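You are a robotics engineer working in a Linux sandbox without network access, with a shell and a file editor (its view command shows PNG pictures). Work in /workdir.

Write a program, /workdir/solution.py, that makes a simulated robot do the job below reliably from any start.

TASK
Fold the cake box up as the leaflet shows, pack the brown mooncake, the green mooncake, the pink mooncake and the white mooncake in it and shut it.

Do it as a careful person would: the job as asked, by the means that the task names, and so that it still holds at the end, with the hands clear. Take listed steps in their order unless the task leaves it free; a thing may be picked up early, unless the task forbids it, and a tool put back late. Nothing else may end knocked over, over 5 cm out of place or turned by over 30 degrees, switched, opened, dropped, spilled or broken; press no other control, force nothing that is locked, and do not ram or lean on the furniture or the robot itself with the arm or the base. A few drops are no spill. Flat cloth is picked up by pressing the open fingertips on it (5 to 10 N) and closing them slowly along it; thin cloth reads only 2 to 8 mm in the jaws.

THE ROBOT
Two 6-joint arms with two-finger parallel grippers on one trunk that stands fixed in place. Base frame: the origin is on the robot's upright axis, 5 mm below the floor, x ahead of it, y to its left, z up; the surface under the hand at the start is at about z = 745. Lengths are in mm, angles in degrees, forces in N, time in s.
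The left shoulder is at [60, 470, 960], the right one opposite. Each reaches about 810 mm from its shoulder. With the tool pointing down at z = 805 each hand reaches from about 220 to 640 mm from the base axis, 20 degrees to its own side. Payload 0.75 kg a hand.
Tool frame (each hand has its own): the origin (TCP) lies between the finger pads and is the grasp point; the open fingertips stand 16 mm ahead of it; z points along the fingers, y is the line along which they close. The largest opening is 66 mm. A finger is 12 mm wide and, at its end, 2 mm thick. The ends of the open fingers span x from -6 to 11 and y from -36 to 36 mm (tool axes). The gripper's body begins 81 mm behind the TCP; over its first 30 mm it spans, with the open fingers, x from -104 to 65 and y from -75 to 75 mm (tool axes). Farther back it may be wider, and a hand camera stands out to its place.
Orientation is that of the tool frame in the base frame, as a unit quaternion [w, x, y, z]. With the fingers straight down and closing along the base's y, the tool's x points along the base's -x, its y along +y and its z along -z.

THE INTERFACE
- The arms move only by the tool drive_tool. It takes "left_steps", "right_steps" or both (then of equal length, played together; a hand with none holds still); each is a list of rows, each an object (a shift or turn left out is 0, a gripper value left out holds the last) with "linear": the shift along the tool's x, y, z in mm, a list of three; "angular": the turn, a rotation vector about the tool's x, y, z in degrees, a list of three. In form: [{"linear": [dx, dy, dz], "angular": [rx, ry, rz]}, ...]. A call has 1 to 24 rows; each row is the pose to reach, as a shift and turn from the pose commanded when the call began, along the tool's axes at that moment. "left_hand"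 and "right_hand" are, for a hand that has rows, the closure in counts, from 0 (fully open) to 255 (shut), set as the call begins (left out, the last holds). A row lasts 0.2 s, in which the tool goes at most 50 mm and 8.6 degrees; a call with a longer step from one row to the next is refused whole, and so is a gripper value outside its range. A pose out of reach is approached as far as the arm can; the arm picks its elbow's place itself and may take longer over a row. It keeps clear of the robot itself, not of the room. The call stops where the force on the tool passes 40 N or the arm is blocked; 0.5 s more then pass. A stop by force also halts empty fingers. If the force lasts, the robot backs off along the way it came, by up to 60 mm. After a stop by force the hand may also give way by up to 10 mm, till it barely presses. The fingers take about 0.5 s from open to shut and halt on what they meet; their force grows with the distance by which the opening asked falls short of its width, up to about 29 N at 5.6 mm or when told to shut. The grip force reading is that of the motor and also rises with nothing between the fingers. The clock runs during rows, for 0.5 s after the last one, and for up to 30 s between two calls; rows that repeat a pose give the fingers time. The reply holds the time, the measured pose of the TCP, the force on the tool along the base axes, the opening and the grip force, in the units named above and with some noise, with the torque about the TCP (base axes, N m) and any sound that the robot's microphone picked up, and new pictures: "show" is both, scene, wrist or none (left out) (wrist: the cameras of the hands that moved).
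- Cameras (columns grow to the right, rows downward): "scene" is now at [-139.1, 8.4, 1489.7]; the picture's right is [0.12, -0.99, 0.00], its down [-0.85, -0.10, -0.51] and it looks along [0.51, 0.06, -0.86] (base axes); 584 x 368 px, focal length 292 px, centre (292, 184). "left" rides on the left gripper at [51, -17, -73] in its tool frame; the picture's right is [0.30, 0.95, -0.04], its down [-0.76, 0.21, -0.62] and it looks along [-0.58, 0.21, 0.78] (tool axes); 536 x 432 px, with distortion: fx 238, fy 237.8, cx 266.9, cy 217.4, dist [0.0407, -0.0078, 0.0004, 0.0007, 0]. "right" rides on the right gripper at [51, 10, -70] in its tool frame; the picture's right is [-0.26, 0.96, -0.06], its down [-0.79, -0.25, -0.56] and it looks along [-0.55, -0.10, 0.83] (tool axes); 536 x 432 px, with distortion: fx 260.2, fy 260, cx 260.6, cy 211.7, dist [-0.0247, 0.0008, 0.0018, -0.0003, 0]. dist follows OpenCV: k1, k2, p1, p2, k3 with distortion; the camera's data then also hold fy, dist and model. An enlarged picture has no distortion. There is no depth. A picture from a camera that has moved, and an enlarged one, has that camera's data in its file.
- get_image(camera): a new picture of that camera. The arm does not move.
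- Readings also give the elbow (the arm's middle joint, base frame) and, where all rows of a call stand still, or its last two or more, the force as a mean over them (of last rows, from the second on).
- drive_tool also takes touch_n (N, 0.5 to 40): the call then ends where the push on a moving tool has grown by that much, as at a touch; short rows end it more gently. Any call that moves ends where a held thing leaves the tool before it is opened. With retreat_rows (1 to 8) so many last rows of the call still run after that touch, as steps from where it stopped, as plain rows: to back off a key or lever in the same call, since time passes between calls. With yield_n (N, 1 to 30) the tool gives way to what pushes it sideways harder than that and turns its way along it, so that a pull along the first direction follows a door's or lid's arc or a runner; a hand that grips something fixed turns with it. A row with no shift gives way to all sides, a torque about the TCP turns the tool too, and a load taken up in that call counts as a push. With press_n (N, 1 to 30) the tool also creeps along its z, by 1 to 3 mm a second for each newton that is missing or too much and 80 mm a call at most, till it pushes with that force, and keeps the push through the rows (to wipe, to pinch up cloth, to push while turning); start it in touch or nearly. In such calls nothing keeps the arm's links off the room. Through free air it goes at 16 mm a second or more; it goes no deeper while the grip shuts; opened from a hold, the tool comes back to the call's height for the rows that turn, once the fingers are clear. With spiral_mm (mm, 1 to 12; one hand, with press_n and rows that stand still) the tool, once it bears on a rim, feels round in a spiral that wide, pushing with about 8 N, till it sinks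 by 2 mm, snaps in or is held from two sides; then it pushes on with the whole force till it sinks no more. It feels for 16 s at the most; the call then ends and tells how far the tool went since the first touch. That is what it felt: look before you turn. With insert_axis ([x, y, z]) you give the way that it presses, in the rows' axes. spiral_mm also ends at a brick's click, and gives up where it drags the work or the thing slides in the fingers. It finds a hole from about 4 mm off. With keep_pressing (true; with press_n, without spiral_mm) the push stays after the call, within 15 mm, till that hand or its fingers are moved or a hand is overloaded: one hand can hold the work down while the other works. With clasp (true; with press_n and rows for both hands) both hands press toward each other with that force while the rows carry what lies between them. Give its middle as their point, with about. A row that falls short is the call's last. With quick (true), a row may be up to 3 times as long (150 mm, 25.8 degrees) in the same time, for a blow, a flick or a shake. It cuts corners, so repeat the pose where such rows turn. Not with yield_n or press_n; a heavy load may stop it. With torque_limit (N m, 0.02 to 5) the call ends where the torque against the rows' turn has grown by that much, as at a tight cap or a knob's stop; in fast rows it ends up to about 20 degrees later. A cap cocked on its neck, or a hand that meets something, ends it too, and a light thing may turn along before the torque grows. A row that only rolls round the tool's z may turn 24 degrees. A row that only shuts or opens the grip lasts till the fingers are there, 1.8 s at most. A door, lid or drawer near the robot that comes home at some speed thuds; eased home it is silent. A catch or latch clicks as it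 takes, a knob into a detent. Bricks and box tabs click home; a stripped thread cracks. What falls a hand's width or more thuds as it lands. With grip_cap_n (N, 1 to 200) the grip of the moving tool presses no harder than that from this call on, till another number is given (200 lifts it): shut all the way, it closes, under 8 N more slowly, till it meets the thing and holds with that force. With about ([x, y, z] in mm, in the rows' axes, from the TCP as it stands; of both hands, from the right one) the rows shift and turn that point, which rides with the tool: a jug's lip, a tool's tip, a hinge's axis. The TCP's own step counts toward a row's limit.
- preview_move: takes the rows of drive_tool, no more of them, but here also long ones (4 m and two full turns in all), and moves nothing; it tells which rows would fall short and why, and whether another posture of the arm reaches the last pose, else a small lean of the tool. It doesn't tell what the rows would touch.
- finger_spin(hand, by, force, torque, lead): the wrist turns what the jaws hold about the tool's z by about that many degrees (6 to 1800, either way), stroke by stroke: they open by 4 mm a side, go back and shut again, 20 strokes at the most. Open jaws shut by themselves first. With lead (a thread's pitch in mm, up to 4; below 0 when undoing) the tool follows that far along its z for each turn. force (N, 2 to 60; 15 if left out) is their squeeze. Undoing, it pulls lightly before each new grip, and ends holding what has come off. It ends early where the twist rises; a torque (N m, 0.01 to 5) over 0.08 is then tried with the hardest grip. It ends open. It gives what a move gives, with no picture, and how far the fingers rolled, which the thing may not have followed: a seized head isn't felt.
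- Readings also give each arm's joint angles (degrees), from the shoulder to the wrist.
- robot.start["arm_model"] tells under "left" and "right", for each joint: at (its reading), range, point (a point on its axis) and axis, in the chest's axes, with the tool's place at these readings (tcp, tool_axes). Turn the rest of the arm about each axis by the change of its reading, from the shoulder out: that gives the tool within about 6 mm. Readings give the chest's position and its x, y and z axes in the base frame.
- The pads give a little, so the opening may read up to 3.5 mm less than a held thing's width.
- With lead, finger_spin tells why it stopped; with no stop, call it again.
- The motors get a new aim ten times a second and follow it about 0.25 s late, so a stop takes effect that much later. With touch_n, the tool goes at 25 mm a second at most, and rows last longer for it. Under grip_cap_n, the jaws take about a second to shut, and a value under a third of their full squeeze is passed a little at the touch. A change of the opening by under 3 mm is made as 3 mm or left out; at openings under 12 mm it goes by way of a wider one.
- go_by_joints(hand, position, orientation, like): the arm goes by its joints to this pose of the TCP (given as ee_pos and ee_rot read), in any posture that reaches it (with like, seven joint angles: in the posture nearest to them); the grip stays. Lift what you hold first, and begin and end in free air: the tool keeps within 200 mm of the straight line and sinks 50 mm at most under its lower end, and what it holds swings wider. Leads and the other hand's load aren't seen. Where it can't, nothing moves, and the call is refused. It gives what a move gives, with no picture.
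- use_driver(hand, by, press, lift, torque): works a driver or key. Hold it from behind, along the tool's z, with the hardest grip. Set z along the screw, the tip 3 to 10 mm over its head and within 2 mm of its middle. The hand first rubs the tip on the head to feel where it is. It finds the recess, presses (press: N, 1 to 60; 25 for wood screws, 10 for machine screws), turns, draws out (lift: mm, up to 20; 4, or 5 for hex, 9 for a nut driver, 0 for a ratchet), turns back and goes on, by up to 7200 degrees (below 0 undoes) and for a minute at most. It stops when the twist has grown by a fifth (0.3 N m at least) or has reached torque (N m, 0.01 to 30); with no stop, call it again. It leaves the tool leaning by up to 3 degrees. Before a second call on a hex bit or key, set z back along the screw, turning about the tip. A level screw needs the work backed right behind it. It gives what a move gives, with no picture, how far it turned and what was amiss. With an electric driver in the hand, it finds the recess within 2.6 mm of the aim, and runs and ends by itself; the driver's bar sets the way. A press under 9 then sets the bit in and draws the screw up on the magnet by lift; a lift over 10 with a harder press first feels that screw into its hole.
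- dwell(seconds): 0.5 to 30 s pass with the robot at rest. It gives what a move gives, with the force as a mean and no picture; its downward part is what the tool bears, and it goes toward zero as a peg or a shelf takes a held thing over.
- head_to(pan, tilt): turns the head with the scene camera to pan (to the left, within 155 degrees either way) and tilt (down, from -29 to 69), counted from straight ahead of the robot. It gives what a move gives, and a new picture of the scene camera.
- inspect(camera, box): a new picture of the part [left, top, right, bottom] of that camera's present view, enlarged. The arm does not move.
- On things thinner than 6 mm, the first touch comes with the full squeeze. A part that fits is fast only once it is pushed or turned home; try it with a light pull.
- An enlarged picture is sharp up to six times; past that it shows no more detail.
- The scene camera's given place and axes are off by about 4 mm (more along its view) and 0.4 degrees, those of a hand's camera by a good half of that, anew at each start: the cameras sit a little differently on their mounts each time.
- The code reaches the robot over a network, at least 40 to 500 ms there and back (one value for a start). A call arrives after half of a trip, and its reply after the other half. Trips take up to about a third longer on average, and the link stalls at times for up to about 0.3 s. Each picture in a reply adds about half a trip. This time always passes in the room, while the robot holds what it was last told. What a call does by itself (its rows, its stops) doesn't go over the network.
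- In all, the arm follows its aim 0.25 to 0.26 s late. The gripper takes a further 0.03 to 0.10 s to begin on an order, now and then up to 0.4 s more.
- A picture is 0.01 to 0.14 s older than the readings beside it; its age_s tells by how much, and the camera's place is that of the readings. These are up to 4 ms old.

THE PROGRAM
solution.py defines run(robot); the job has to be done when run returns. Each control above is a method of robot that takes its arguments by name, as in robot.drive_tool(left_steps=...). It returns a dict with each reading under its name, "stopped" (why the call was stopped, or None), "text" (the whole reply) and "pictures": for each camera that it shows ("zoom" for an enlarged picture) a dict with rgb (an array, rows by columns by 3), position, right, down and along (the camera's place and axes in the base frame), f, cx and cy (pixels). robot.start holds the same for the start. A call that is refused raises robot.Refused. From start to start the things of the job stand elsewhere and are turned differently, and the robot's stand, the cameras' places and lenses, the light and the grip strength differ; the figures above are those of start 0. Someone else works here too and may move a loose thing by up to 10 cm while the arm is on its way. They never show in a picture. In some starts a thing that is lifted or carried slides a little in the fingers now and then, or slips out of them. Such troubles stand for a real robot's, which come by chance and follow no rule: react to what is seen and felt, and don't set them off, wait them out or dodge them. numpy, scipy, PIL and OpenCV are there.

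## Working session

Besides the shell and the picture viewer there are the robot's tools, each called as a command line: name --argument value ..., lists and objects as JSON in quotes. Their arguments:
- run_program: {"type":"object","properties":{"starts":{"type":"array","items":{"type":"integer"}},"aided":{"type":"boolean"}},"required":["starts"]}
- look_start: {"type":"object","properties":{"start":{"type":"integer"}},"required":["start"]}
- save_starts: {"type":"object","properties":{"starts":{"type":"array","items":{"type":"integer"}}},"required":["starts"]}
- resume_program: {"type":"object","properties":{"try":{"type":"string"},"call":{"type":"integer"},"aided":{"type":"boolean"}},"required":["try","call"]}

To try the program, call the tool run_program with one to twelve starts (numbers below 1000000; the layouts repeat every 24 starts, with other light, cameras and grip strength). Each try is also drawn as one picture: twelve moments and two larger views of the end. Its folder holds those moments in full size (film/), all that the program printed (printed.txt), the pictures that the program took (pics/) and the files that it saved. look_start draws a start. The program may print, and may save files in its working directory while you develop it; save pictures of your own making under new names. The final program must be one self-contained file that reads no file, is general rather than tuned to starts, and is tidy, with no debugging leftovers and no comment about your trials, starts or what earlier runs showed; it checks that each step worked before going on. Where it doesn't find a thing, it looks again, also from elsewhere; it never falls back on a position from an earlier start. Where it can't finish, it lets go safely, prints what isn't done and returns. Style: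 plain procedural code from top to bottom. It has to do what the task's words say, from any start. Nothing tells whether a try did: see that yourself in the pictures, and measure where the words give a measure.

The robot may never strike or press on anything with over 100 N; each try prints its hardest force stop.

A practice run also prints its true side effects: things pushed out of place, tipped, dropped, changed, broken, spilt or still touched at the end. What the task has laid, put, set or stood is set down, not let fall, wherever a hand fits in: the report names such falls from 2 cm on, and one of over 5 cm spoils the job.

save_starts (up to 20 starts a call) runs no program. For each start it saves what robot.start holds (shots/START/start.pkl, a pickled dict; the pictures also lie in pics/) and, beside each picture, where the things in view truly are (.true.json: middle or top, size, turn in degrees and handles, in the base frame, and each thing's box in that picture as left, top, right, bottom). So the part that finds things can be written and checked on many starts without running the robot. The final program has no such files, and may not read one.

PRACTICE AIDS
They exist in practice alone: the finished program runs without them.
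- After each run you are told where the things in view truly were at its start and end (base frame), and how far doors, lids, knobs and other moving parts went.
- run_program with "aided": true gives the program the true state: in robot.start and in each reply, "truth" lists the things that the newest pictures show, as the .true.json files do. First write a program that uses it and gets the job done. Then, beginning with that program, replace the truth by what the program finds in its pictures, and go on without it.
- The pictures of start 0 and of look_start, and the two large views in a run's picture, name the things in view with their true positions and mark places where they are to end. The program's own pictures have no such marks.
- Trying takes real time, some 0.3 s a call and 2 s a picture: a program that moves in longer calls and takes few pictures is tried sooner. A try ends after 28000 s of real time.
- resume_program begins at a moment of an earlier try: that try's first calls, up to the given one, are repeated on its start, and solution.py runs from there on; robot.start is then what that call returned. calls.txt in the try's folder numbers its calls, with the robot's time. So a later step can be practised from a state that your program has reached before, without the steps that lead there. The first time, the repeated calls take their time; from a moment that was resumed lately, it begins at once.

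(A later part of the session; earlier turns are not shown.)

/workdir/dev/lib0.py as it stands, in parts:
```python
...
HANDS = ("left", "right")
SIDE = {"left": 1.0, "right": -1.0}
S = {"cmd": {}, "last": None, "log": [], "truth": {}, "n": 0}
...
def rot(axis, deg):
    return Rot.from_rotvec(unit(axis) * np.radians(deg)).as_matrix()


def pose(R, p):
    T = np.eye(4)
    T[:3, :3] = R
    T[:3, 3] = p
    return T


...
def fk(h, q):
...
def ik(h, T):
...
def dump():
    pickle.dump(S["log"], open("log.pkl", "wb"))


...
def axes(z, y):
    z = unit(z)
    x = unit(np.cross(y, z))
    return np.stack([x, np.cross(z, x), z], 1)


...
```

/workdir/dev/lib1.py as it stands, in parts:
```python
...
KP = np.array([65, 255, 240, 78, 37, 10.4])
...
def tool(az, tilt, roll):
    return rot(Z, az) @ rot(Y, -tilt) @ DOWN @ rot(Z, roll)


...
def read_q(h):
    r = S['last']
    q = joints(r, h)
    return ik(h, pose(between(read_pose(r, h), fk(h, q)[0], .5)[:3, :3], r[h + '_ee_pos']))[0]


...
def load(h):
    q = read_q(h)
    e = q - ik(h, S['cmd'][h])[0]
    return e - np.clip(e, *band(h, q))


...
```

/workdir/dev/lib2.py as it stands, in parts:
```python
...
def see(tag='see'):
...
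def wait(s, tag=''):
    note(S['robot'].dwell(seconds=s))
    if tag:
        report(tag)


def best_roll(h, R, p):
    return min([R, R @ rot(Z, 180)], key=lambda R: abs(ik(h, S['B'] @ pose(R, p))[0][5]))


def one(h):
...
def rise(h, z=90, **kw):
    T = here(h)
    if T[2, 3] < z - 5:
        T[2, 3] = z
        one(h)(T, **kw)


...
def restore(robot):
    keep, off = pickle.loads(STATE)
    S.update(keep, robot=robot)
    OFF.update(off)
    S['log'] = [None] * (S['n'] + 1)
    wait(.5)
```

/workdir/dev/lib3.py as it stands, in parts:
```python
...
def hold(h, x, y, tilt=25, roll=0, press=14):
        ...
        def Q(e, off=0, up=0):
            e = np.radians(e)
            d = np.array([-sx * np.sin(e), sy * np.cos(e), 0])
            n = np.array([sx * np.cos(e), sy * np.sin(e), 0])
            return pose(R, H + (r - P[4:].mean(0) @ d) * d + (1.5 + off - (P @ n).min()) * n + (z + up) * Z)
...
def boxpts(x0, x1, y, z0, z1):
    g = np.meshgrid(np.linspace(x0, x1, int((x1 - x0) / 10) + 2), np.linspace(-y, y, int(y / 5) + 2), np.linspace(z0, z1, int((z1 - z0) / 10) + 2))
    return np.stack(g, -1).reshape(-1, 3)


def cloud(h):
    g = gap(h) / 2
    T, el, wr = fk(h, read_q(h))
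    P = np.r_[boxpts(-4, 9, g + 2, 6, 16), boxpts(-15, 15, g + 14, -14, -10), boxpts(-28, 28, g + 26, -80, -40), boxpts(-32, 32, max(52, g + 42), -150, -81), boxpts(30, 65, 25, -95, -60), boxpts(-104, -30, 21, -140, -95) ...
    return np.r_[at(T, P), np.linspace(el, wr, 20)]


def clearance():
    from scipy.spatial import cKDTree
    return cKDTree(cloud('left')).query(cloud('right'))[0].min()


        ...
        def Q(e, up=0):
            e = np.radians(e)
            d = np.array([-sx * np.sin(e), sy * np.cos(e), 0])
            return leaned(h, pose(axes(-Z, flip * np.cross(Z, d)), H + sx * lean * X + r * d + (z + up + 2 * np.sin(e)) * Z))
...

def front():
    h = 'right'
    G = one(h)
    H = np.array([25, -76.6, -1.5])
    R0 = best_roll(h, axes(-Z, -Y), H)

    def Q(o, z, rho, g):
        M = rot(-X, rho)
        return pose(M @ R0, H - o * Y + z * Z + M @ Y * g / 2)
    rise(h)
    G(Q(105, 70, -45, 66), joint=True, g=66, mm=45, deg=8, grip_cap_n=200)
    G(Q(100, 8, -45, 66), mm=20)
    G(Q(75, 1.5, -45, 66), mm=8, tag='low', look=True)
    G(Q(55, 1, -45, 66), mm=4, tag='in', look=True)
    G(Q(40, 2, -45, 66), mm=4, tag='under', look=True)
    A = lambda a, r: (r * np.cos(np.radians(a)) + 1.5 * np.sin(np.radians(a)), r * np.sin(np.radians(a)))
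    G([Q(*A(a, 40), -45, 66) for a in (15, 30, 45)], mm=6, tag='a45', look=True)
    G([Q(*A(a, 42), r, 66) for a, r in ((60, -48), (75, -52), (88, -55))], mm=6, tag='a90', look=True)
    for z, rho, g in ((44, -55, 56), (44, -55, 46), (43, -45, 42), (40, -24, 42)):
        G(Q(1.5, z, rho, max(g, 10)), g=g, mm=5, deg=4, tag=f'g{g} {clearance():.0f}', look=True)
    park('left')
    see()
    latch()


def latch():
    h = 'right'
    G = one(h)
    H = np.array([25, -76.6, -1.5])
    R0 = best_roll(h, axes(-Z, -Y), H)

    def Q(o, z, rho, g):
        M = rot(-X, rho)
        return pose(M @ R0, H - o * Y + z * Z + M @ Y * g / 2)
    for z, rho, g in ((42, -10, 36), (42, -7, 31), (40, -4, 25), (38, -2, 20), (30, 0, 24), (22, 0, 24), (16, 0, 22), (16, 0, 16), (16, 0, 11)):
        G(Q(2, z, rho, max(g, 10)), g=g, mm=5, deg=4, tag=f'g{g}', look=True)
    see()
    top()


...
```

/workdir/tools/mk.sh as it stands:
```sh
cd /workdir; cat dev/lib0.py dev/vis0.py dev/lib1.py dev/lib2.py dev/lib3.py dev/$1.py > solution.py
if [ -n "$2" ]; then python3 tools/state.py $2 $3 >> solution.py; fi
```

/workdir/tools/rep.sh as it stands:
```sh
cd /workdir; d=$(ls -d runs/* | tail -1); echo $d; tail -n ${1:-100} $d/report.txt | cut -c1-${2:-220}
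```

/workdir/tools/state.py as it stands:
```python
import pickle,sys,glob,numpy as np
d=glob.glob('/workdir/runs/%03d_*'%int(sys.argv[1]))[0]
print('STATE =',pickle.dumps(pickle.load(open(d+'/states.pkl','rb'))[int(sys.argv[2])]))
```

View /tmp/a.png

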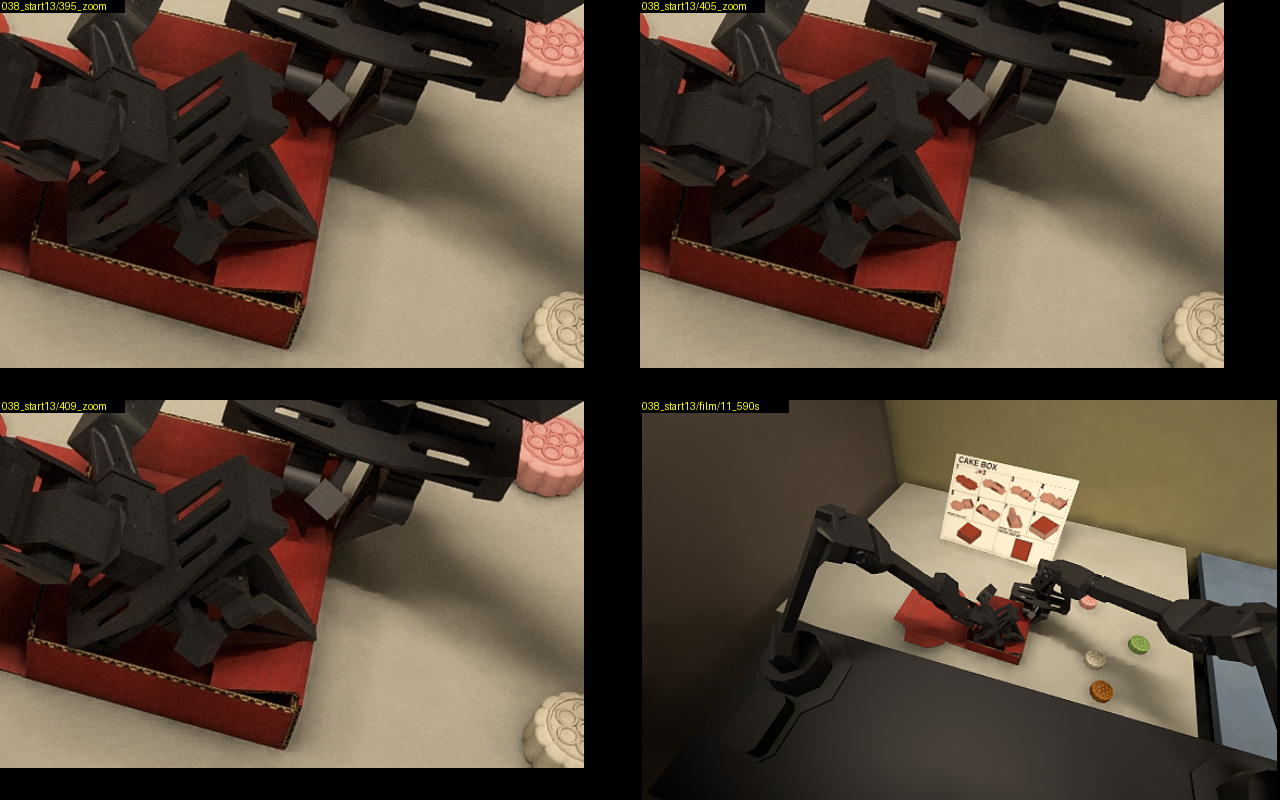

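```bash
cd /workdir && python3 - <<'E'
s=open('dev/lib3.py').read()
s=s.replace("H = np.array([25, -76.6, -1.5])","H = np.array([42, -76.6, -1.5])")
s=s.replace("boxpts(-32, 32, max(52, g + 42), -150, -81)","boxpts(-32, 32, 75, -110, -81), boxpts(-32, 32, 35, -150, -110)")
s=s.replace("((44, -55, 56), (44, -55, 46), (43, -45, 42), (40, -24, 42))","((42, -55, 56), (41, -55, 48), (38, -45, 46))")
i=s.index("    for z, rho, g in ((42, -10, 36)")
s=s[:i]+'''    for z, rho, g in ((35, -27, 44), (30, -13, 38), (27, -8, 31), (24, -5, 25), (21, -2, 18), (20, 0, 11)):
        G(Q(2, z, rho, max(g, 10)), g=g, mm=5, deg=4, tag=f'g{g}', look=True, push=2)
    see()
    top()


def top():
    h = 'left'
    G = one(h)
    p = np.array([-60, -71, 51.])
    R = rot(-X, 5) @ rot(Y, -25) @ tool(-90, 0, 0)
    print(ik(h, S['B'] @ pose(R, p)))
    G(pose(R, p + [-20, 0, 70]), joint=True, g=0, mm=45, deg=8)
    G(pose(R, p + 12 * Z), mm=15, tag=f'over {clearance():.0f}', look=True)
    for f in (2, 6, 10, 14, 18):
        G(pose(R, p + 2 * Z), mm=3, push=f, tag=f'f{f} {clearance():.0f}', look=True)
    wait(3, 'held')
    G(pose(R, p + 12 * Z), mm=15, tag='up', look=True)
    G(pose(R, p + [-20, 0, 70]))
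    one('right')(g=30, hold=3, tag='open', look=True)
    see()
'''
open('dev/lib3.py','w').write(s)
E
sh tools/mk.sh e16 036 299
```

```text
(no output)
```

resume_program --try "036_start13" --call 299 --aided true

```text
start 13: the program ran to its end; ended at 589 s after 55 calls; force stops 0; side effects: cake box inner is still touched; picture: runs/039_start13/film.png
truly, at the start (base frame, mm): cake box middle [433.0, 76.0, 742.0], turned 20.0 degrees; brown mooncake middle [263.0, -230.0, 755.0], turned 6.0 degrees; cake box inside top [433.0, 77.0, 744.0], turned 20.0 degrees; green mooncake middle [437.0, -328.0, 755.0], turned -60.0 degrees; pink mooncake middle [557.0, -183.0, 755.0], turned 54.0 degrees; white mooncake middle [360.0, -149.0, 755.0], turned 117.0 degrees; cake box left side middle [328.0, 37.0, 742.0], turned to -0.0 degrees (shut 90.0, open 0.0); cake box left back ear middle [293.0, 133.0, 742.0], turned to 0.0 degrees (shut 90.0, open 0.0); cake box left front ear middle [363.0, -59.0, 742.0], turned to -0.0 degrees (shut 90.0, open 0.0); cake box back wall middle [398.0, 172.0, 742.0], turned to -0.0 degrees (shut 90.0, open 0.0); cake box left lid wing middle [269.0, 231.0, 742.0], turned to 0.0 degrees (shut 90.0, open 0.0); cake box front wall middle [468.0, -21.0, 742.0], turned to -0.0 degrees (shut 90.0, open 0.0); cake box wall top middle [478.0, -48.0, 742.0], turned to -0.0 degrees (shut 90.0, open 0.0); cake box lid middle [365.0, 263.0, 742.0], turned to 0.0 degrees (shut 90.0, open 0.0); cake box inner wall middle [488.0, -74.0, 742.0], turned to -0.0 degrees (shut 90.0, open 0.0); cake box right side middle [539.0, 114.0, 742.0], turned to -0.0 degrees (shut 90.0, open 0.0)
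truly, at the end (base frame, mm): cake box middle [361.0, 107.0, 742.0], turned 5.0 degrees; brown mooncake middle [263.0, -230.0, 755.0], turned 6.0 degrees; green mooncake middle [437.0, -328.0, 755.0], turned -60.0 degrees; pink mooncake middle [557.0, -183.0, 755.0], turned 54.0 degrees; white mooncake middle [350.0, -209.0, 755.0], turned 126.0 degrees; cake box wall top middle [373.0, -16.0, 769.0], turned to 25.0 degrees (shut 90.0, open 0.0); cake box inner wall middle [372.0, -8.0, 795.0], turned to 59.6 degrees (shut 90.0, open 0.0); cake box right front ear middle [427.0, 38.0, 770.0], turned to 86.5 degrees (shut 90.0, open 0.0); cake box front wall middle [370.0, 9.0, 754.0], turned to 28.3 degrees (shut 90.0, open 0.0); cake box left front ear middle [301.0, 21.0, 776.0], turned to 75.5 degrees (shut 90.0, open 0.0); cake box left side middle [267.0, 99.0, 766.0], turned to 70.5 degrees (shut 90.0, open 0.0); cake box right side middle [449.0, 116.0, 768.0], turned to 85.4 degrees (shut 90.0, open 0.0); cake box left back ear middle [286.0, 175.0, 776.0], turned to 87.5 degrees (shut 90.0, open 0.0); cake box right back ear middle [414.0, 185.0, 770.0], turned to 91.6 degrees (shut 90.0, open 0.0); cake box back wall middle [352.0, 209.0, 742.0], turned to -0.0 degrees (shut 90.0, open 0.0); cake box left lid wing middle [241.0, 299.0, 742.0], turned to 0.1 degrees (shut 90.0, open 0.0)
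truly, parts that move: cake box left side turns from 90 (shut) to 0 (open) degrees: -0 at the start, -0 to 88.6 on the way, 70.5 at the end; cake box left back ear turns from 90 (shut) to 0 (open) degrees: 0 at the start, 0 to 87.9 on the way, 87.5 at the end; cake box left front ear turns from 90 (shut) to 0 (open) degrees: -0 at the start, -0 to 114.6 on the way, 75.5 at the end; cake box back wall turns from 90 (shut) to 0 (open) degrees: -0 at the start, -0.2 to 1.8 on the way, -0 at the end; cake box left lid wing turns from 90 (shut) to 0 (open) degrees: 0 at the start, 0 to 0.1 on the way, 0.1 at the end; cake box front wall turns from 90 (shut) to 0 (open) degrees: -0 at the start, -0 to 69.6 on the way, 28.3 at the end; cake box wall top turns from 90 (shut) to 0 (open) degrees: -0 at the start, -0 to 34.4 on the way, 25 at the end; cake box lid turns from 90 (shut) to 0 (open) degrees: 0 at the start, 0 to 1.2 on the way, 1.2 at the end
STOPPED 322 g44 stopped in row 8 (right hand): the held thing left the tool
(array([ 68.8,  38.2,  89.5, -32.9,  45.5,   7.8]), np.float64(469.8997393694589))
```

```bash
cd /workdir && sh tools/rep.sh 21
```

```text
runs/039_start13
314 g56 83   LS82 RS77 LF85 RF87 LB88 RB92 FW69 WT18 IW51 | box 1,2,-2 y-1 t0 | r 49.3,-72.3,62.4 e 7.3,-10.3,-1.1 g61/17 F -1.0,-4.8,-0.3
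316 g48 86   LS82 RS77 LF84 RF87 LB88 RB92 FW64 WT14 IW61 | box 2,3,-2 y0 t0 | r 51.1,-74.2,60.1 e 9.1,-9.9,0.9 g60/19 F -1.2,-5.2,-0.4
318 g46 90   LS82 RS77 LF82 RF87 LB88 RB92 FW51 WT21 IW81 | box 2,3,-2 y0 t0 | r 52.6,-79.9,49.1 e 10.6,-18.1,-3.6 g54/22 F -2.1,-8.4,-1.0
321 see      LS82 RS77 LF82 RF87 LB88 RB92 FW31 WT21 IW99 BW2 LID1? | box -13,28,8 y2 t4
323 g44      LS88 RS83 LF114 RF138 LB88 RB92 FW55 WT28 IW94 LID1? | box -12,20,-2 y4 t0 | r 39.6,-62.8,41.7 e -2.4,-3.8,-1.8 g42/3 F -0.1,-0.2,1.8
325 g38      LS89 RS85 LF107 RF135 LB88 RB92 FW55 WT32 IW90 LID1? | box -7,29,-2 y4 t0 | r 45.2,-57.7,46.4 e 3.2,2.4,13.6 g39/1 F -0.1,-0.4,7.2
327 g31      LS88 RS85 LF82 RF87 LB88 RB92 FW20 WT34 IW90 LID1? | box -9,55,-2 y5 t0 | r 46.8,-62.9,39.0 e 4.8,0.3,11.3 g31/0 F 0.1,-0.6,6.1
329 g25      LS88 RS85 LF82 RF87 LB88 RB92 FW12 WT34 IW89 LID1? | box -9,56,-2 y5 t0 | r 47.9,-67.4,34.8 e 5.9,-1.3,11.2 g25/0 F 0.5,-0.6,6.5
331 g18      LS88 RS85 LF82 RF87 LB88 RB92 FW24 WT25 IW62 LID1? | box -10,66,-2 y6 t0 | r 45.5,-69.6,27.0 e 3.5,-0.0,7.1 g18/0 F 0.8,0.5,4.5
333 g11      LS88 RS85 LF82 RF87 LB88 RB92 FW26 WT25 IW58 LID1? | box -10,66,-2 y6 t0 | r 44.3,-71.5,25.5 e 2.3,1.6,7.0 g10/0 F -0.0,-0.0,4.0
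334 see      LS88 RS85 LF82 RF87 LB88 RB92 FW26 WT25 IW58 LID1? | box -10,66,-2 y6 t0 | r 44.3,-71.5,25.5 e 2.3,1.6,7.0 g10/0 F -0.0,-0.0,4.0
337 over 73  LS88 RS85 LF82 RF87 LB88 RB92 FW26 WT25 IW58 LID1? | box -0,-0,-2 y6 t0 | l -59.4,-71.5,58.6 e 0.6,-0.5,-4.4 g0/13 F 0.6,-1.3,-1.2
339 f2 48    LS88 RS85 LF82 RF87 LB88 RB92 FW26 WT25 IW58 LID1? | box -0,-0,-2 y6 t0 | l -60.6,-69.3,45.7 e -0.6,1.7,-7.3 g0/12 F 0.6,-1.4,-1.4
341 f6 38    LS88 RS85 LF81 RF87 LB88 RB92 FW26 WT25 IW58 LID1? | box -0,-0,-2 y6 t0 | l -63.1,-64.6,37.7 e -3.1,6.4,-15.3 g0/13 F 0.8,-1.8,-1.8
343 f10 35   LS81 RS85 LF76 RF87 LB88 RB92 FW26 WT25 IW58 LID1? | box -0,-0,-2 y6 t0 | l -66.0,-56.9,26.3 e -6.0,14.1,-26.7 g0/12 F 0.1,-0.2,-0.2
345 f14 34   LS70 RS85 LF76 RF87 LB88 RB92 FW26 WT25 IW58 LID1? | box -1,-0,-2 y6 t0 | l -67.5,-50.9,13.8 e -7.5,20.1,-39.2 g0/13 F 0.8,-1.8,-2.9
347 f18 37   LS69 RS85 LF76 RF87 LB88 RB92 FW26 WT25 IW58 LID1? | box -5,1,-2 y5 t0 | l -67.6,-46.0,8.3 e -7.6,25.0,-44.7 g0/13 F 1.0,-2.2,-2.4
348 held     LS69 RS85 LF76 RF87 LB88 RB92 FW26 WT25 IW58 LID1? | box -5,1,-2 y5 t0 | l -67.6,-46.1,8.3 e -7.6,24.9,-44.7 g0/13 F 1.1,-2.4,-2.3
350 up       LS70 RS85 LF76 RF87 LB88 RB92 FW26 WT25 IW58 LID1? | box -6,1,-2 y5 t0 | l -60.0,-71.2,59.4 e 0.0,-0.2,-3.6 g0/12 F 1.5,-2.7,-4.7
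353 open     LS70 RS85 LF76 RF86 LB88 RB92 FW28 WT25 IW60 LID1? | box -6,6,-2 y5 t0 | r 45.0,-141.1,25.6 e 3.3,1.5,7.1 g30/0 F -0.0,-0.1,4.0
354 see      LS70 RS85 LF76 RF86 LB88 RB92 FW28 WT25 IW60 LID1? | box -6,6,-2 y5 t0 | r 45.0,-141.1,25.6 e 3.3,1.5,7.1 g30/0 F -0.0,-0.1,4.0
```

```bash
cd /workdir && python3 - <<'E'
s=open('dev/lib3.py').read()
i=s.index("def front():")
j=s.index("def top():")
s=s[:i]+'''def front():
    h = 'right'
    G = one(h)
    H = np.array([22, -76.6, -1.5])
    R0 = best_roll(h, axes(-Z, -Y), H)

    def Q(o, z, rho, g):
        M = rot(-X, rho)
        return pose(M @ R0, H - o * Y + z * Z + M @ Y * g / 2)
    rise(h)
    G(Q(105, 70, -50, 66), joint=True, g=66, mm=45, deg=8, grip_cap_n=200)
    G(Q(100, 8, -50, 66), mm=20)
    G(Q(75, 1.5, -50, 66), mm=8)
    G(Q(52, 1, -50, 66), mm=4, tag='in', look=True)
    A = lambda a, r: (r * np.cos(np.radians(a)) + 1.5 * np.sin(np.radians(a)), r * np.sin(np.radians(a)))
    G([Q(*A(a, r), -50, 66) for a, r in ((10, 49), (25, 47), (45, 46))], mm=6, tag='a45', look=True)
    G([Q(*A(a, 45), r, 66) for a, r in ((60, -52), (75, -54), (88, -55))], mm=6, tag='a90', look=True, keep=1)
    for k in range(2):
        G(Q(1.5, 44, -55, 66), keep=1, hold=3, tag='settle', look=True)
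    G(Q(1.5, 30, -55, 66), keep=1, mm=4, tag='down', look=True)
    for z, rho, g in ((32, -52, 52), (32, -45, 48), (31, -30, 45), (29, -15, 38), (26, -8, 31), (24, -5, 25), (21, -2, 18), (20, 0, 11)):
        G(Q(1.5, z, rho, g), g=g, mm=5, deg=4, tag=f'g{g} {clearance():.0f}', look=True, keep=.7)
    rise('left')
    see()
    top()


'''+s[j:].replace('[-60, -71, 51.]','[-65, -71, 51.]')
open('dev/lib3.py','w').write(s)
E
cat > dev/e16.py <<'E'

def run(robot):
    restore(robot)
    S['eye']=[0,-60,30];S['wide']=170
    hold('left',-35,40,15,130)
    see()
    front()
    dump()
E
python3 - <<'E'
import sys; sys.path.insert(0,'/workdir')
exec(open('/workdir/dev/lib0.py').read()); exec(open('/workdir/dev/lib1.py').read())
for r in (130,-130): print(r, tool(-55,15,r)[:,0])
E
sh tools/mk.sh e16 036 294
```

```text
130 [ 1.  -0.1  0.2]
-130 [-0.3 -0.9  0.2]
```

```bash
cd /workdir && sed -i 's/15,130/15,-130/' dev/e16.py && sh tools/mk.sh e16 036 294
```

```text
(no output)
```

resume_program --try "036_start13" --call 294 --aided true

```text
start 13: the program crashed; ended at 557 s after 32 calls; force stops 1, the hardest at 40 N; side effects: cake box is still touched; cake box front is still touched; cake box inner is still touched; cake box left back ear is still touched; picture: runs/040_start13/film.png
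truly, at the start (base frame, mm): cake box middle [433.0, 76.0, 742.0], turned 20.0 degrees; brown mooncake middle [263.0, -230.0, 755.0], turned 6.0 degrees; cake box inside top [433.0, 77.0, 744.0], turned 20.0 degrees; green mooncake middle [437.0, -328.0, 755.0], turned -60.0 degrees; pink mooncake middle [557.0, -183.0, 755.0], turned 54.0 degrees; white mooncake middle [360.0, -149.0, 755.0], turned 117.0 degrees; cake box left side middle [328.0, 37.0, 742.0], turned to -0.0 degrees (shut 90.0, open 0.0); cake box left back ear middle [293.0, 133.0, 742.0], turned to 0.0 degrees (shut 90.0, open 0.0); cake box left front ear middle [363.0, -59.0, 742.0], turned to -0.0 degrees (shut 90.0, open 0.0); cake box back wall middle [398.0, 172.0, 742.0], turned to -0.0 degrees (shut 90.0, open 0.0); cake box left lid wing middle [269.0, 231.0, 742.0], turned to 0.0 degrees (shut 90.0, open 0.0); cake box front wall middle [468.0, -21.0, 742.0], turned to -0.0 degrees (shut 90.0, open 0.0); cake box wall top middle [478.0, -48.0, 742.0], turned to -0.0 degrees (shut 90.0, open 0.0); cake box lid middle [365.0, 263.0, 742.0], turned to 0.0 degrees (shut 90.0, open 0.0); cake box inner wall middle [488.0, -74.0, 742.0], turned to -0.0 degrees (shut 90.0, open 0.0); cake box right side middle [539.0, 114.0, 742.0], turned to -0.0 degrees (shut 90.0, open 0.0)
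truly, at the end (base frame, mm): cake box middle [394.0, 12.0, 742.0], turned 1.0 degrees; brown mooncake middle [263.0, -230.0, 755.0], turned 6.0 degrees; cake box inside top [394.0, 14.0, 744.0], turned 1.0 degrees; green mooncake middle [437.0, -328.0, 755.0], turned -60.0 degrees; pink mooncake middle [557.0, -183.0, 755.0], turned 54.0 degrees; white mooncake middle [350.0, -209.0, 755.0], turned 126.0 degrees; cake box wall top middle [394.0, -62.0, 796.0], turned to 35.5 degrees (shut 90.0, open 0.0); cake box inner wall middle [394.0, -35.0, 793.0], turned to 67.7 degrees (shut 90.0, open 0.0); cake box left back ear middle [330.0, 96.0, 770.0], turned to 68.0 degrees (shut 90.0, open 0.0); cake box front wall middle [394.0, -64.0, 768.0], turned to 90.7 degrees (shut 90.0, open 0.0); cake box right front ear middle [454.0, -59.0, 771.0], turned to 93.5 degrees (shut 90.0, open 0.0); cake box back wall middle [393.0, 114.0, 742.0], turned to 0.0 degrees (shut 90.0, open 0.0); cake box left side middle [305.0, 11.0, 768.0], turned to 84.9 degrees (shut 90.0, open 0.0); cake box left front ear middle [335.0, -59.0, 770.0], turned to 94.7 degrees (shut 90.0, open 0.0); cake box right side middle [483.0, 13.0, 768.0], turned to 83.7 degrees (shut 90.0, open 0.0); cake box right back ear middle [454.0, 85.0, 771.0], turned to 92.0 degrees (shut 90.0, open 0.0)
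truly, parts that move: cake box left side turns from 90 (shut) to 0 (open) degrees: -0 at the start, -0 to 84.9 on the way, 84.9 at the end; cake box left back ear turns from 90 (shut) to 0 (open) degrees: 0 at the start, 0 to 87.9 on the way, 68 at the end; cake box left front ear turns from 90 (shut) to 0 (open) degrees: -0 at the start, -0 to 114.3 on the way, 94.7 at the end; cake box back wall turns from 90 (shut) to 0 (open) degrees: -0 at the start, -0 to 0.1 on the way, 0 at the end; cake box left lid wing turns from 90 (shut) to 0 (open) degrees: 0 at the start, 0 to 0 on the way, 0 at the end; cake box front wall turns from 90 (shut) to 0 (open) degrees: -0 at the start, -0.1 to 92.6 on the way, 90.7 at the end; cake box wall top turns from 90 (shut) to 0 (open) degrees: -0 at the start, -0.1 to 51.2 on the way, 35.5 at the end; cake box lid turns from 90 (shut) to 0 (open) degrees: 0 at the start, 0 to 0 on the way, 0 at the end
STOPPED 326 g25 32 stopped in row 6 (right hand): the force on the tool passed its limit at 40 N (the readings are from after the stop)
Traceback (most recent call last):
  File "solution.py", line 818, in run
    front()
    ~~~~~^^
  File "solution.py", line 791, in front
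    G(Q(1.5, z, rho, g), g=g, mm=5, deg=4, tag=f'g{g} {clearance():.0f}', look=True, keep=.7)
    ~^^^^^^^^^^^^^^^^^^^^^^^^^^^^^^^^^^^^^^^^^^^^^^^^^^^^^^^^^^^^^^^^^^^^^^^^^^^^^^^^^^^^^^^^
  File "solution.py", line 502, in G
    return go(**{h: T}, **kw)
  File "solution.py", line 418, in go
    raise RuntimeError('stopped')
RuntimeError: stopped
```

```bash
cd /workdir && sh tools/rep.sh 31
```

```text
runs/040_start13
299 hold     LS84 RS77 LF81 RF87 LB67 RB92 WT24 IW40 | box 1,0,-2 y-1 t0 | l -35.3,41.3,0.4 e -0.3,1.3,-0.0 g0/13 F -1.3,1.9,16.5
300 see      LS84 RS77 LF81 RF87 LB67 RB92 WT24 IW40 | box 1,0,-2 y-1 t0 | l -35.3,41.3,0.4 e -0.3,1.3,-0.0 g0/13 F -1.3,1.9,16.5
305 in       LS84 RS77 LF81 RF87 LB67 RB92 WT24 IW40 | box -1,0,-2 y-1 t0 | r 20.6,-110.6,24.1 e -1.4,-3.2,-0.7 g66/0 F -2.4,-2.9,-1.3
307 a45      LS84 RS77 LF81 RF87 LB68 RB92 FW28 WT24 IW40 | box 0,1,-2 y-1 t0 | r 24.2,-100.6,49.7 e 2.2,-11.6,-6.6 g66/0 F -1.5,-5.1,0.1
309 a90      LS84 RS77 LF89 RF88 LB68 RB92 FW86 WT24 IW40 | box 1,3,-2 y0 t0 | r 25.3,-58.5,76.6 e 3.3,2.2,6.1 g66/0 F 0.1,-3.1,-1.0
311 settle   LS84 RS77 LF89 RF89 LB68 RB92 FW87 WT24 IW40 | box 1,3,-2 y0 t0 | r 19.9,-57.3,68.3 e -2.1,1.9,-1.2 g66/0 F 2.3,0.5,0.5
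313 settle   LS84 RS77 LF89 RF88 LB68 RB92 FW85 WT24 IW40 | box 1,3,-2 y0 t0 | r 21.2,-58.8,68.4 e -0.8,0.4,-1.2 g66/0 F 1.1,1.1,-0.3
315 down     LS84 RS77 LF88 RF87 LB68 RB92 FW80 WT24 IW40 | box 1,3,-2 y0 t0 | r 24.2,-61.0,57.4 e 2.2,-1.8,1.9 g66/0 F 0.7,0.8,-1.4
317 g52 70   LS84 RS77 LF87 RF87 LB68 RB92 FW76 WT32 IW51 | box 1,3,-2 y0 t0 | r 24.3,-66.7,47.9 e 2.3,-4.6,-3.1 g52/1 F 2.4,1.3,0.6
319 g48 80   LS84 RS77 LF88 RF87 LB68 RB92 FW78 WT34 IW53 | box 1,3,-2 y0 t0 | r 22.8,-64.1,48.2 e 0.8,-2.9,0.8 g49/1 F 1.9,0.2,4.3
321 g45 76   LS84 RS79 LF92 RF104 LB68 RB92 FW90 WT33 IW54 | box 1,3,-2 y0 t0 | r 23.1,-55.0,46.8 e 1.1,3.7,6.1 g46/0 F 1.7,2.0,-0.1
323 g38 61   LS83 RS82 LF114 RF107 LB68 RB92 FW93 WT34 IW60 | box 1,3,-2 y0 t0 | r 23.9,-54.9,47.6 e 1.9,4.9,15.2 g37/0 F -1.6,-1.8,11.8
325 g31 45   LS84 RS82 LF111 RF105 LB68 RB92 FW92 WT30 IW68 | box 1,3,-2 y0 t0 | r 24.3,-54.9,48.0 e 2.3,7.8,21.4 g34/7 F -1.7,-2.0,19.1
```

```bash
cd /workdir && python3 - <<'E'
s=open('dev/lib3.py').read()
i=s.index("    G(Q(1.5, 30, -55, 66)")
j=s.index("def top():")
s=s[:i]+'''    see()
    roll()


def roll():
    h = 'right'
    G = one(h)
    H = np.array([22, -76.6, -1.5])
    R0 = best_roll(h, axes(-Z, -Y), H)

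    def Q(o, z, rho, g):
        M = rot(-X, rho)
        return pose(M @ R0, H - o * Y + z * Z + M @ Y * g / 2)
    G(Q(1.5, 30, -55, 66), mm=4, tag='down', look=True)
    for o, z, rho, g in ((2, 32, -52, 52), (3, 32, -45, 48), (5, 30, -30, 46), (6, 27, -15, 42), (6, 24, -8, 35), (5, 22, -5, 28), (3, 20, -2, 19), (2, 20, 0, 11)):
        G(Q(o, z, rho, g), g=g, mm=5, deg=4, tag=f'g{g} {clearance():.0f}', look=True, push=3 * (g < 50))
    rise('left')
    see()
    top()


'''+s[j:]
open('dev/lib3.py','w').write(s)
E
sed -i "s/hold('left',-35,40,15,-130)/hold('left',-15,25,15,-130)/" dev/e16.py && sh tools/mk.sh e16 036 294
```

```text
(no output)
```

resume_program --try "036_start13" --call 294 --aided true

```text
start 13: the program crashed; ended at 565 s after 41 calls; force stops 0; side effects: cake box front is still touched; cake box inner is still touched; picture: runs/041_start13/film.png
truly, at the start (base frame, mm): cake box middle [433.0, 76.0, 742.0], turned 20.0 degrees; brown mooncake middle [263.0, -230.0, 755.0], turned 6.0 degrees; cake box inside top [433.0, 77.0, 744.0], turned 20.0 degrees; green mooncake middle [437.0, -328.0, 755.0], turned -60.0 degrees; pink mooncake middle [557.0, -183.0, 755.0], turned 54.0 degrees; white mooncake middle [360.0, -149.0, 755.0], turned 117.0 degrees; cake box left side middle [328.0, 37.0, 742.0], turned to -0.0 degrees (shut 90.0, open 0.0); cake box left back ear middle [293.0, 133.0, 742.0], turned to 0.0 degrees (shut 90.0, open 0.0); cake box left front ear middle [363.0, -59.0, 742.0], turned to -0.0 degrees (shut 90.0, open 0.0); cake box back wall middle [398.0, 172.0, 742.0], turned to -0.0 degrees (shut 90.0, open 0.0); cake box left lid wing middle [269.0, 231.0, 742.0], turned to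 0.0 degrees (shut 90.0, open 0.0); cake box front wall middle [468.0, -21.0, 742.0], turned to -0.0 degrees (shut 90.0, open 0.0); cake box wall top middle [478.0, -48.0, 742.0], turned to -0.0 degrees (shut 90.0, open 0.0); cake box lid middle [365.0, 263.0, 742.0], turned to 0.0 degrees (shut 90.0, open 0.0); cake box inner wall middle [488.0, -74.0, 742.0], turned to -0.0 degrees (shut 90.0, open 0.0); cake box right side middle [539.0, 114.0, 742.0], turned to -0.0 degrees (shut 90.0, open 0.0)
truly, at the end (base frame, mm): cake box middle [391.0, 8.0, 742.0], turned 0.0 degrees; brown mooncake middle [263.0, -230.0, 755.0], turned 6.0 degrees; cake box inside top [391.0, 10.0, 744.0], turned 0.0 degrees; green mooncake middle [437.0, -328.0, 755.0], turned -60.0 degrees; pink mooncake middle [557.0, -183.0, 755.0], turned 54.0 degrees; white mooncake middle [350.0, -209.0, 755.0], turned 126.0 degrees; cake box inner wall middle [390.0, -60.0, 772.0], turned to 120.0 degrees (shut 90.0, open 0.0); cake box front wall middle [390.0, -68.0, 768.0], turned to 90.4 degrees (shut 90.0, open 0.0); cake box wall top middle [390.0, -65.0, 795.0], turned to 54.7 degrees (shut 90.0, open 0.0); cake box left side middle [303.0, 8.0, 768.0], turned to 87.7 degrees (shut 90.0, open 0.0); cake box left front ear middle [332.0, -65.0, 769.0], turned to 89.9 degrees (shut 90.0, open 0.0); cake box right side middle [478.0, 8.0, 768.0], turned to 87.7 degrees (shut 90.0, open 0.0); cake box left back ear middle [332.0, 84.0, 769.0], turned to 85.7 degrees (shut 90.0, open 0.0); cake box back wall middle [391.0, 110.0, 742.0], turned to -0.0 degrees (shut 90.0, open 0.0); cake box lid middle [391.0, 207.0, 742.0], turned to 0.0 degrees (shut 90.0, open 0.0); cake box left lid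 wing middle [290.0, 211.0, 742.0], turned to 0.1 degrees (shut 90.0, open 0.0)
truly, parts that move: cake box left side turns from 90 (shut) to 0 (open) degrees: -0 at the start, -0 to 87.7 on the way, 87.7 at the end; cake box left back ear turns from 90 (shut) to 0 (open) degrees: 0 at the start, 0 to 87.9 on the way, 85.7 at the end; cake box left front ear turns from 90 (shut) to 0 (open) degrees: -0 at the start, -0 to 99.3 on the way, 89.9 at the end; cake box back wall turns from 90 (shut) to 0 (open) degrees: -0 at the start, -0 to -0 on the way, -0 at the end; cake box left lid wing turns from 90 (shut) to 0 (open) degrees: 0 at the start, 0 to 0.1 on the way, 0.1 at the end; cake box front wall turns from 90 (shut) to 0 (open) degrees: -0 at the start, -0 to 91.6 on the way, 90.4 at the end; cake box wall top turns from 90 (shut) to 0 (open) degrees: -0 at the start, -0 to 55.8 on the way, 54.7 at the end; cake box lid turns from 90 (shut) to 0 (open) degrees: 0 at the start, 0 to 0 on the way, 0 at the end
STOPPED 333  stopped in row 2 (right hand): the held thing left the tool
(array([ 70.7,  52.1,  61.9, -26.8,  55.7,  -5.1]), np.float64(547.656890866547))
STOPPED 335  left hand out of reach, approached as far as the arm can: row 12 (row 12: the arm would meet the other arm; short by 10.0 mm and 10.0 degrees)
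Traceback (most recent call last):
  File "solution.py", line 831, in run
    front()
    ~~~~~^^
  File "solution.py", line 790, in front
    roll()
    ~~~~^^
  File "solution.py", line 807, in roll
    top()
    ~~~^^
  File "solution.py", line 816, in top
    G(pose(R, p + [-20, 0, 70]), joint=True, g=0, mm=45, deg=8)
    ~^^^^^^^^^^^^^^^^^^^^^^^^^^^^^^^^^^^^^^^^^^^^^^^^^^^^^^^^^^
  File "solution.py", line 502, in G
    return go(**{h: T}, **kw)
  File "solution.py", line 418, in go
    raise RuntimeError('stopped')
RuntimeError: stopped
```

```bash
cd /workdir && sh tools/rep.sh 31
```

```text
runs/041_start13
299 hold     LS84 RS77 LF81 RF87 LB88 RB92 WT24 IW40 | box 1,-1,-2 y-1 t0 | l -15.6,26.3,0.3 e -0.6,1.3,-0.1 g0/13 F -1.1,1.4,15.6
300 see      LS84 RS77 LF81 RF87 LB88 RB92 WT24 IW40 | box 1,-1,-2 y-1 t0 | l -15.6,26.3,0.3 e -0.6,1.3,-0.1 g0/13 F -1.1,1.4,15.6
305 in       LS84 RS77 LF81 RF87 LB88 RB92 WT24 IW40 | box 0,-0,-2 y-1 t0 | r 21.3,-110.0,23.7 e -0.7,-2.6,-1.1 g66/0 F -0.7,-0.8,-3.0
307 a45      LS84 RS77 LF81 RF87 LB88 RB92 FW28 WT24 IW40 | box 0,2,-2 y-1 t0 | r 23.6,-100.4,49.8 e 1.6,-11.5,-6.5 g66/0 F -2.6,-6.0,-1.9
309 a90      LS82 RS77 LF89 RF89 LB88 RB92 FW87 WT24 IW40 | box 1,3,-2 y0 t0 | r 25.4,-58.4,76.8 e 3.4,2.4,6.3 g66/0 F 0.3,-2.5,-1.5
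311 settle   LS82 RS77 LF90 RF91 LB88 RB92 FW89 WT24 IW40 | box 1,3,-2 y0 t0 | r 25.2,-57.3,76.1 e 3.2,1.9,6.6 g65/0 F 2.7,0.2,1.0
313 settle   LS82 RS77 LF88 RF88 LB88 RB92 FW83 WT24 IW40 | box 1,3,-2 y0 t0 | r 17.2,-59.5,60.7 e -4.8,-0.4,-8.8 g66/0 F 0.5,-1.9,0.8
314 see      LS82 RS77 LF88 RF88 LB88 RB92 FW83 WT24 IW40 | box 1,3,-2 y0 t0 | r 17.2,-59.5,60.7 e -4.8,-0.4,-8.8 g66/0 F 0.5,-1.9,0.8
316 down     LS82 RS77 LF87 RF87 LB88 RB92 FW79 WT27 IW44 | box 0,0,-2 y0 t0 | r 22.2,-63.8,53.2 e 0.2,-4.6,-2.3 g66/0 F -0.6,-0.7,-3.1
318 g52 49   LS82 RS77 LF88 RF87 LB88 RB92 FW80 WT30 IW47 | box 0,0,-2 y0 t0 | r 23.5,-67.2,49.0 e 1.5,-4.6,-2.0 g52/0 F -0.8,-2.3,0.4
320 g48 55   LS82 RS78 LF88 RF91 LB88 RB92 FW81 WT31 IW60 | box 0,0,-2 y0 t0 | r 23.6,-68.0,43.4 e 1.6,-5.4,-4.1 g49/3 F 5.4,4.9,8.1
322 g46 54   LS82 RS80 LF89 RF100 LB88 RB92 FW87 WT33 IW63 | box 0,0,-2 y0 t0 | r 24.0,-64.4,42.6 e 2.0,-2.8,2.6 g47/2 F 2.0,1.3,7.7
324 g42 43   LS82 RS83 LF99 RF106 LB88 RB92 FW92 WT34 IW66 | box 0,0,-2 y0 t0 | r 24.6,-60.3,44.4 e 2.6,2.0,13.4 g42/0 F -0.4,-1.0,12.1
326 g35 28   LS83 RS85 LF97 RF103 LB88 RB92 FW91 WT28 IW80 | box 0,0,-2 y0 t0 | r 24.9,-59.6,43.0 e 2.9,5.6,18.1 g35/2 F 0.1,0.2,12.2
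328 g28 20   LS86 RS86 LF89 RF89 LB88 RB92 FW88 WT47 IW100 | box 0,0,-2 y0 t0 | r 21.5,-65.5,25.8 e -0.5,2.2,4.1 g26/2 F 1.2,1.5,4.4
330 g19 14   LS87 RS87 LF90 RF90 LB88 RB92 FW89 WT50 IW110 | box 0,0,-2 y0 t0 | r 20.8,-68.5,22.3 e -1.2,1.6,3.5 g20/3 F 1.5,1.7,3.3
332 g11 9    LS88 RS88 LF90 RF90 LB88 RB92 FW90 WT56 IW120 | box 0,0,-2 y0 t0 | r 20.5,-72.2,19.9 e -1.5,0.9,1.4 g11/4 F 1.7,2.0,1.4
334 see      LS88 RS88 LF90 RF90 LB86 RB92 FW90 WT55 IW120 | box -2,-3,-2 y0 t0 | l -26.1,40.4,22.6 e -9.7,13.3,-67.4 g0/13 F -0.2,0.3,2.8
```

```bash
cd /workdir && cat > /tmp/w.py <<'E'
exec(open('/workdir/dev/lib0.py').read()); exec(open('/workdir/dev/lib1.py').read())
import glob
np.set_printoptions(precision=4)
def jac6(h,q):
    T=fk(h,q)[0]; J=[]
    for e in np.eye(6):
        U=fk(h,q+e*.01)[0]
        J.append(np.r_[(U[:3,3]-T[:3,3])/1000, Rot.from_matrix(U[:3,:3]@T[:3,:3].T).as_rotvec()]/np.radians(.01))
    return np.array(J)
for runs in (['030_start13','033_start13','035_start13','036_start13'],['005_start12'],['005_start15']):
  for h in HANDS:
    A=[];B=[];G=[]
    for run in runs:
        try: L=pickle.load(open(f'runs/{run}/log.pkl','rb'))
        except Exception as e: print(e); continue
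        ok=L[0] is None
        for l in L:
            if l is None or 'left_ee_pos' not in l['r']: continue
            r=l['r']
            if l['n']>2 and L[0] is not None and l['n']<6: ok=True
            if r.get('stopped'): ok=False
            if not ok: continue
            S['last']=r
            q=read_q(h); c=ik(h,l['cmd'][h])[0]
            if q[4]<20: continue
            T,el,wr=fk(h,q); u=rot(Z,-SIDE[h]*q[0])[:,0]
            e,f,t=(el-[60,470*SIDE[h],0])@u,(wr-el)@u,(T[:3,3]-wr)@u
            A.append(jac6(h,q)@np.r_[r[h+'_force'],r[h+'_wrist_torque']]);B.append(q-c);G.append([1,e,f,t])
    A,B,G=map(np.array,(A,B,G))
    print(runs,h,len(A))
    for j in range(6):
        M=np.c_[A[:,j],G]; x=np.linalg.lstsq(M,B[:,j],rcond=None)[0]
        print(j,'KP',round(57.3/x[0],1),x[1:],'res',(M@x-B[:,j]).std().round(3),'std',B[:,j].std().round(3), 'plain', (B[:,j]-np.degrees(A[:,j]/KP[j])).mean().round(3),(B[:,j]-np.degrees(A[:,j]/KP[j])).std().round(3))
E
python3 /tmp/w.py; python3 - <<'E'
import pickle
L=pickle.load(open('/workdir/runs/037_start13/log.pkl','rb'))
print(L[340]['r']['text'][:400]); print(L[340]['r'].keys())
E
```

```text
[Errno 2] No such file or directory: 'runs/030_start13/log.pkl'
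['030_start13', '033_start13', '035_start13', '036_start13'] left 135
0 KP 113.7 [-0.091   0.0011 -0.0006 -0.0034] res 0.181 std 0.285 plain -0.071 0.268
1 KP 264.9 [-0.5811  0.0005  0.0055 -0.0007] res 0.406 std 1.014 plain 0.847 0.447
2 KP 330.0 [-0.548   0.0019  0.0016 -0.0082] res 0.377 std 0.727 plain 0.145 0.426
3 KP 205.4 [-0.7363  0.0007  0.0018  0.0001] res 0.157 std 0.201 plain -0.172 0.236
4 KP 773.3 [ 0.5197 -0.003   0.0014  0.003 ] res 0.319 std 0.424 plain 0.292 2.495
5 KP 23.6 [ 0.7355  0.0007 -0.003  -0.0064] res 0.24 std 0.313 plain -0.045 0.43
[Errno 2] No such file or directory: 'runs/030_start13/log.pkl'
['030_start13', '033_start13', '035_start13', '036_start13'] right 150
0 KP 141.3 [-0.4352 -0.0012  0.0022  0.0005] res 0.284 std 0.432 plain 0.055 0.394
1 KP 217.1 [ 0.7112  0.0017 -0.0023 -0.0002] res 0.47 std 1.254 plain 0.375 0.5
2 KP 291.5 [-0.8784  0.0047  0.0035  0.0014] res 0.349 std 0.684 plain 0.941 0.457
3 KP 84.5 [-0.7358  0.0011  0.0014 -0.0011] res 0.277 std 0.375 plain -0.179 0.3
4 KP 1108.5 [-1.1179  0.0001  0.0031 -0.0003] res 0.386 std 0.429 plain -1.455 2.307
5 KP 21.1 [ 0.5982 -0.0003 -0.0012  0.0011] res 0.319 std 0.406 plain 0.29 0.443
['005_start12'] left 74
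0 KP 518.8 [-0.8245  0.0022  0.0015  0.0012] res 0.192 std 0.356 plain -0.397 0.514
1 KP 98488.5 [ 0.3712 -0.001  -0.0014  0.0036] res 0.463 std 0.478 plain -0.055 0.509
2 KP 491.9 [-0.0693 -0.0012  0.0013  0.0001] res 0.163 std 0.307 plain 0.267 0.447
3 KP 390.4 [ 0.4025 -0.0034  0.0019  0.0009] res 0.235 std 0.527 plain 0.633 0.451
4 KP 1631.8 [ 0.2108  0.0004 -0.0009  0.0027] res 0.157 std 0.222 plain 0.53 2.511
5 KP 24.7 [-0.8426  0.0032  0.0004 -0.0018] res 0.226 std 0.45 plain -0.627 0.593
['005_start12'] right 76
0 KP 374.6 [ 0.5666 -0.0011 -0.001  -0.001 ] res 0.151 std 0.272 plain 0.112 0.394
1 KP 275.1 [ 3.2519  0.0003 -0.0101 -0.0011] res 0.39 std 0.463 plain 0.36 0.417
2 KP 488.2 [ 1.4965 -0.0022 -0.0055  0.0027] res 0.271 std 0.329 plain -0.13 0.592
3 KP -324.9 [-0.4218 -0.0026  0.0023 -0.0025] res 0.215 std 0.463 plain -0.226 0.388
4 KP 943873.7 [-0.5329  0.0016  0.0021  0.0008] res 0.162 std 0.282 plain 0.659 2.448
5 KP 23.3 [ 0.816  -0.0007 -0.0022  0.0001] res 0.206 std 0.385 plain -0.096 0.372
['005_start15'] left 75
0 KP 419.4 [-1.326   0.0022  0.0032  0.0009] res 0.189 std 0.351 plain -0.414 0.526
1 KP -447.4 [ 0.9227 -0.0001 -0.0031  0.0067] res 0.416 std 0.474 plain 0.057 0.51
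2 KP 479.5 [ 0.4831 -0.002  -0.0005 -0.0004] res 0.164 std 0.351 plain 0.265 0.526
3 KP 923.2 [ 0.2785 -0.0033  0.0025  0.0017] res 0.256 std 0.531 plain 0.718 0.54
4 KP -3236.4 [-0.8387  0.0017  0.002   0.0027] res 0.154 std 0.304 plain 0.542 2.729
5 KP 21.6 [-0.7705  0.0042 -0.0006 -0.0018] res 0.237 std 0.861 plain -0.461 0.454
['005_start15'] right 77
0 KP -1221.3 [ 2.5179 -0.0007 -0.0087  0.0005] res 0.187 std 0.224 plain -0.199 0.602
1 KP 398.4 [ 5.5651  0.0007 -0.0182  0.0006] res 0.441 std 0.563 plain 0.37 0.547
2 KP 610.8 [ 0.5402 -0.0026 -0.0016 -0.001 ] res 0.2 std 0.404 plain -0.027 0.722
3 KP -5872.7 [-0.7065 -0.0026  0.0039  0.0039] res 0.259 std 0.438 plain 0.155 0.369
4 KP 29057.8 [ 0.2265  0.0023 -0.0012  0.0021] res 0.132 std 0.413 plain 0.826 2.979
5 KP 42.0 [ 3.5013  0.0009 -0.0126 -0.0066] res 0.259 std 0.321 plain -0.38 0.495
t: 570.0
left_ee_pos: [330.3, 513.2, 979.5]
left_ee_rot: [0.008, -0.005, 1.0, -0.013]
left_force: [-0.6, 0.3, -0.5]
left_wrist_torque: [-0.02, 0.01, -0.03]
left_finger_gap: 0.0
left_grip_force: 13.2
left_joint angles: [-10.2, -14.2, 0.0, 120.9, 1.7, 72.7, -10.2]
left_elbow: [44.8, 466.9, 1264.9]
right_ee_pos: [391.2, -59.4, 773.5]
right_ee_rot: [-0.007, 0.061, 0.998, 0.009]
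right_force: [1.1, 1.7,
dict_keys(['stopped', 'text', 't', 'left_ee_pos', 'left_ee_rot', 'left_force', 'left_wrist_torque', 'left_finger_gap', 'left_grip_force', 'left_joint angles', 'left_elbow', 'right_ee_pos', 'right_ee_rot', 'right_force', 'right_wrist_torque', 'right_finger_gap', 'right_grip_force', 'right_joint angles', 'right_elbow', "right joints allow a turn about the tool's z of", 'chest position', 'chest axes', 'head pan, tilt', 'stopped in row 3 (right hand)', 'truth'])
```

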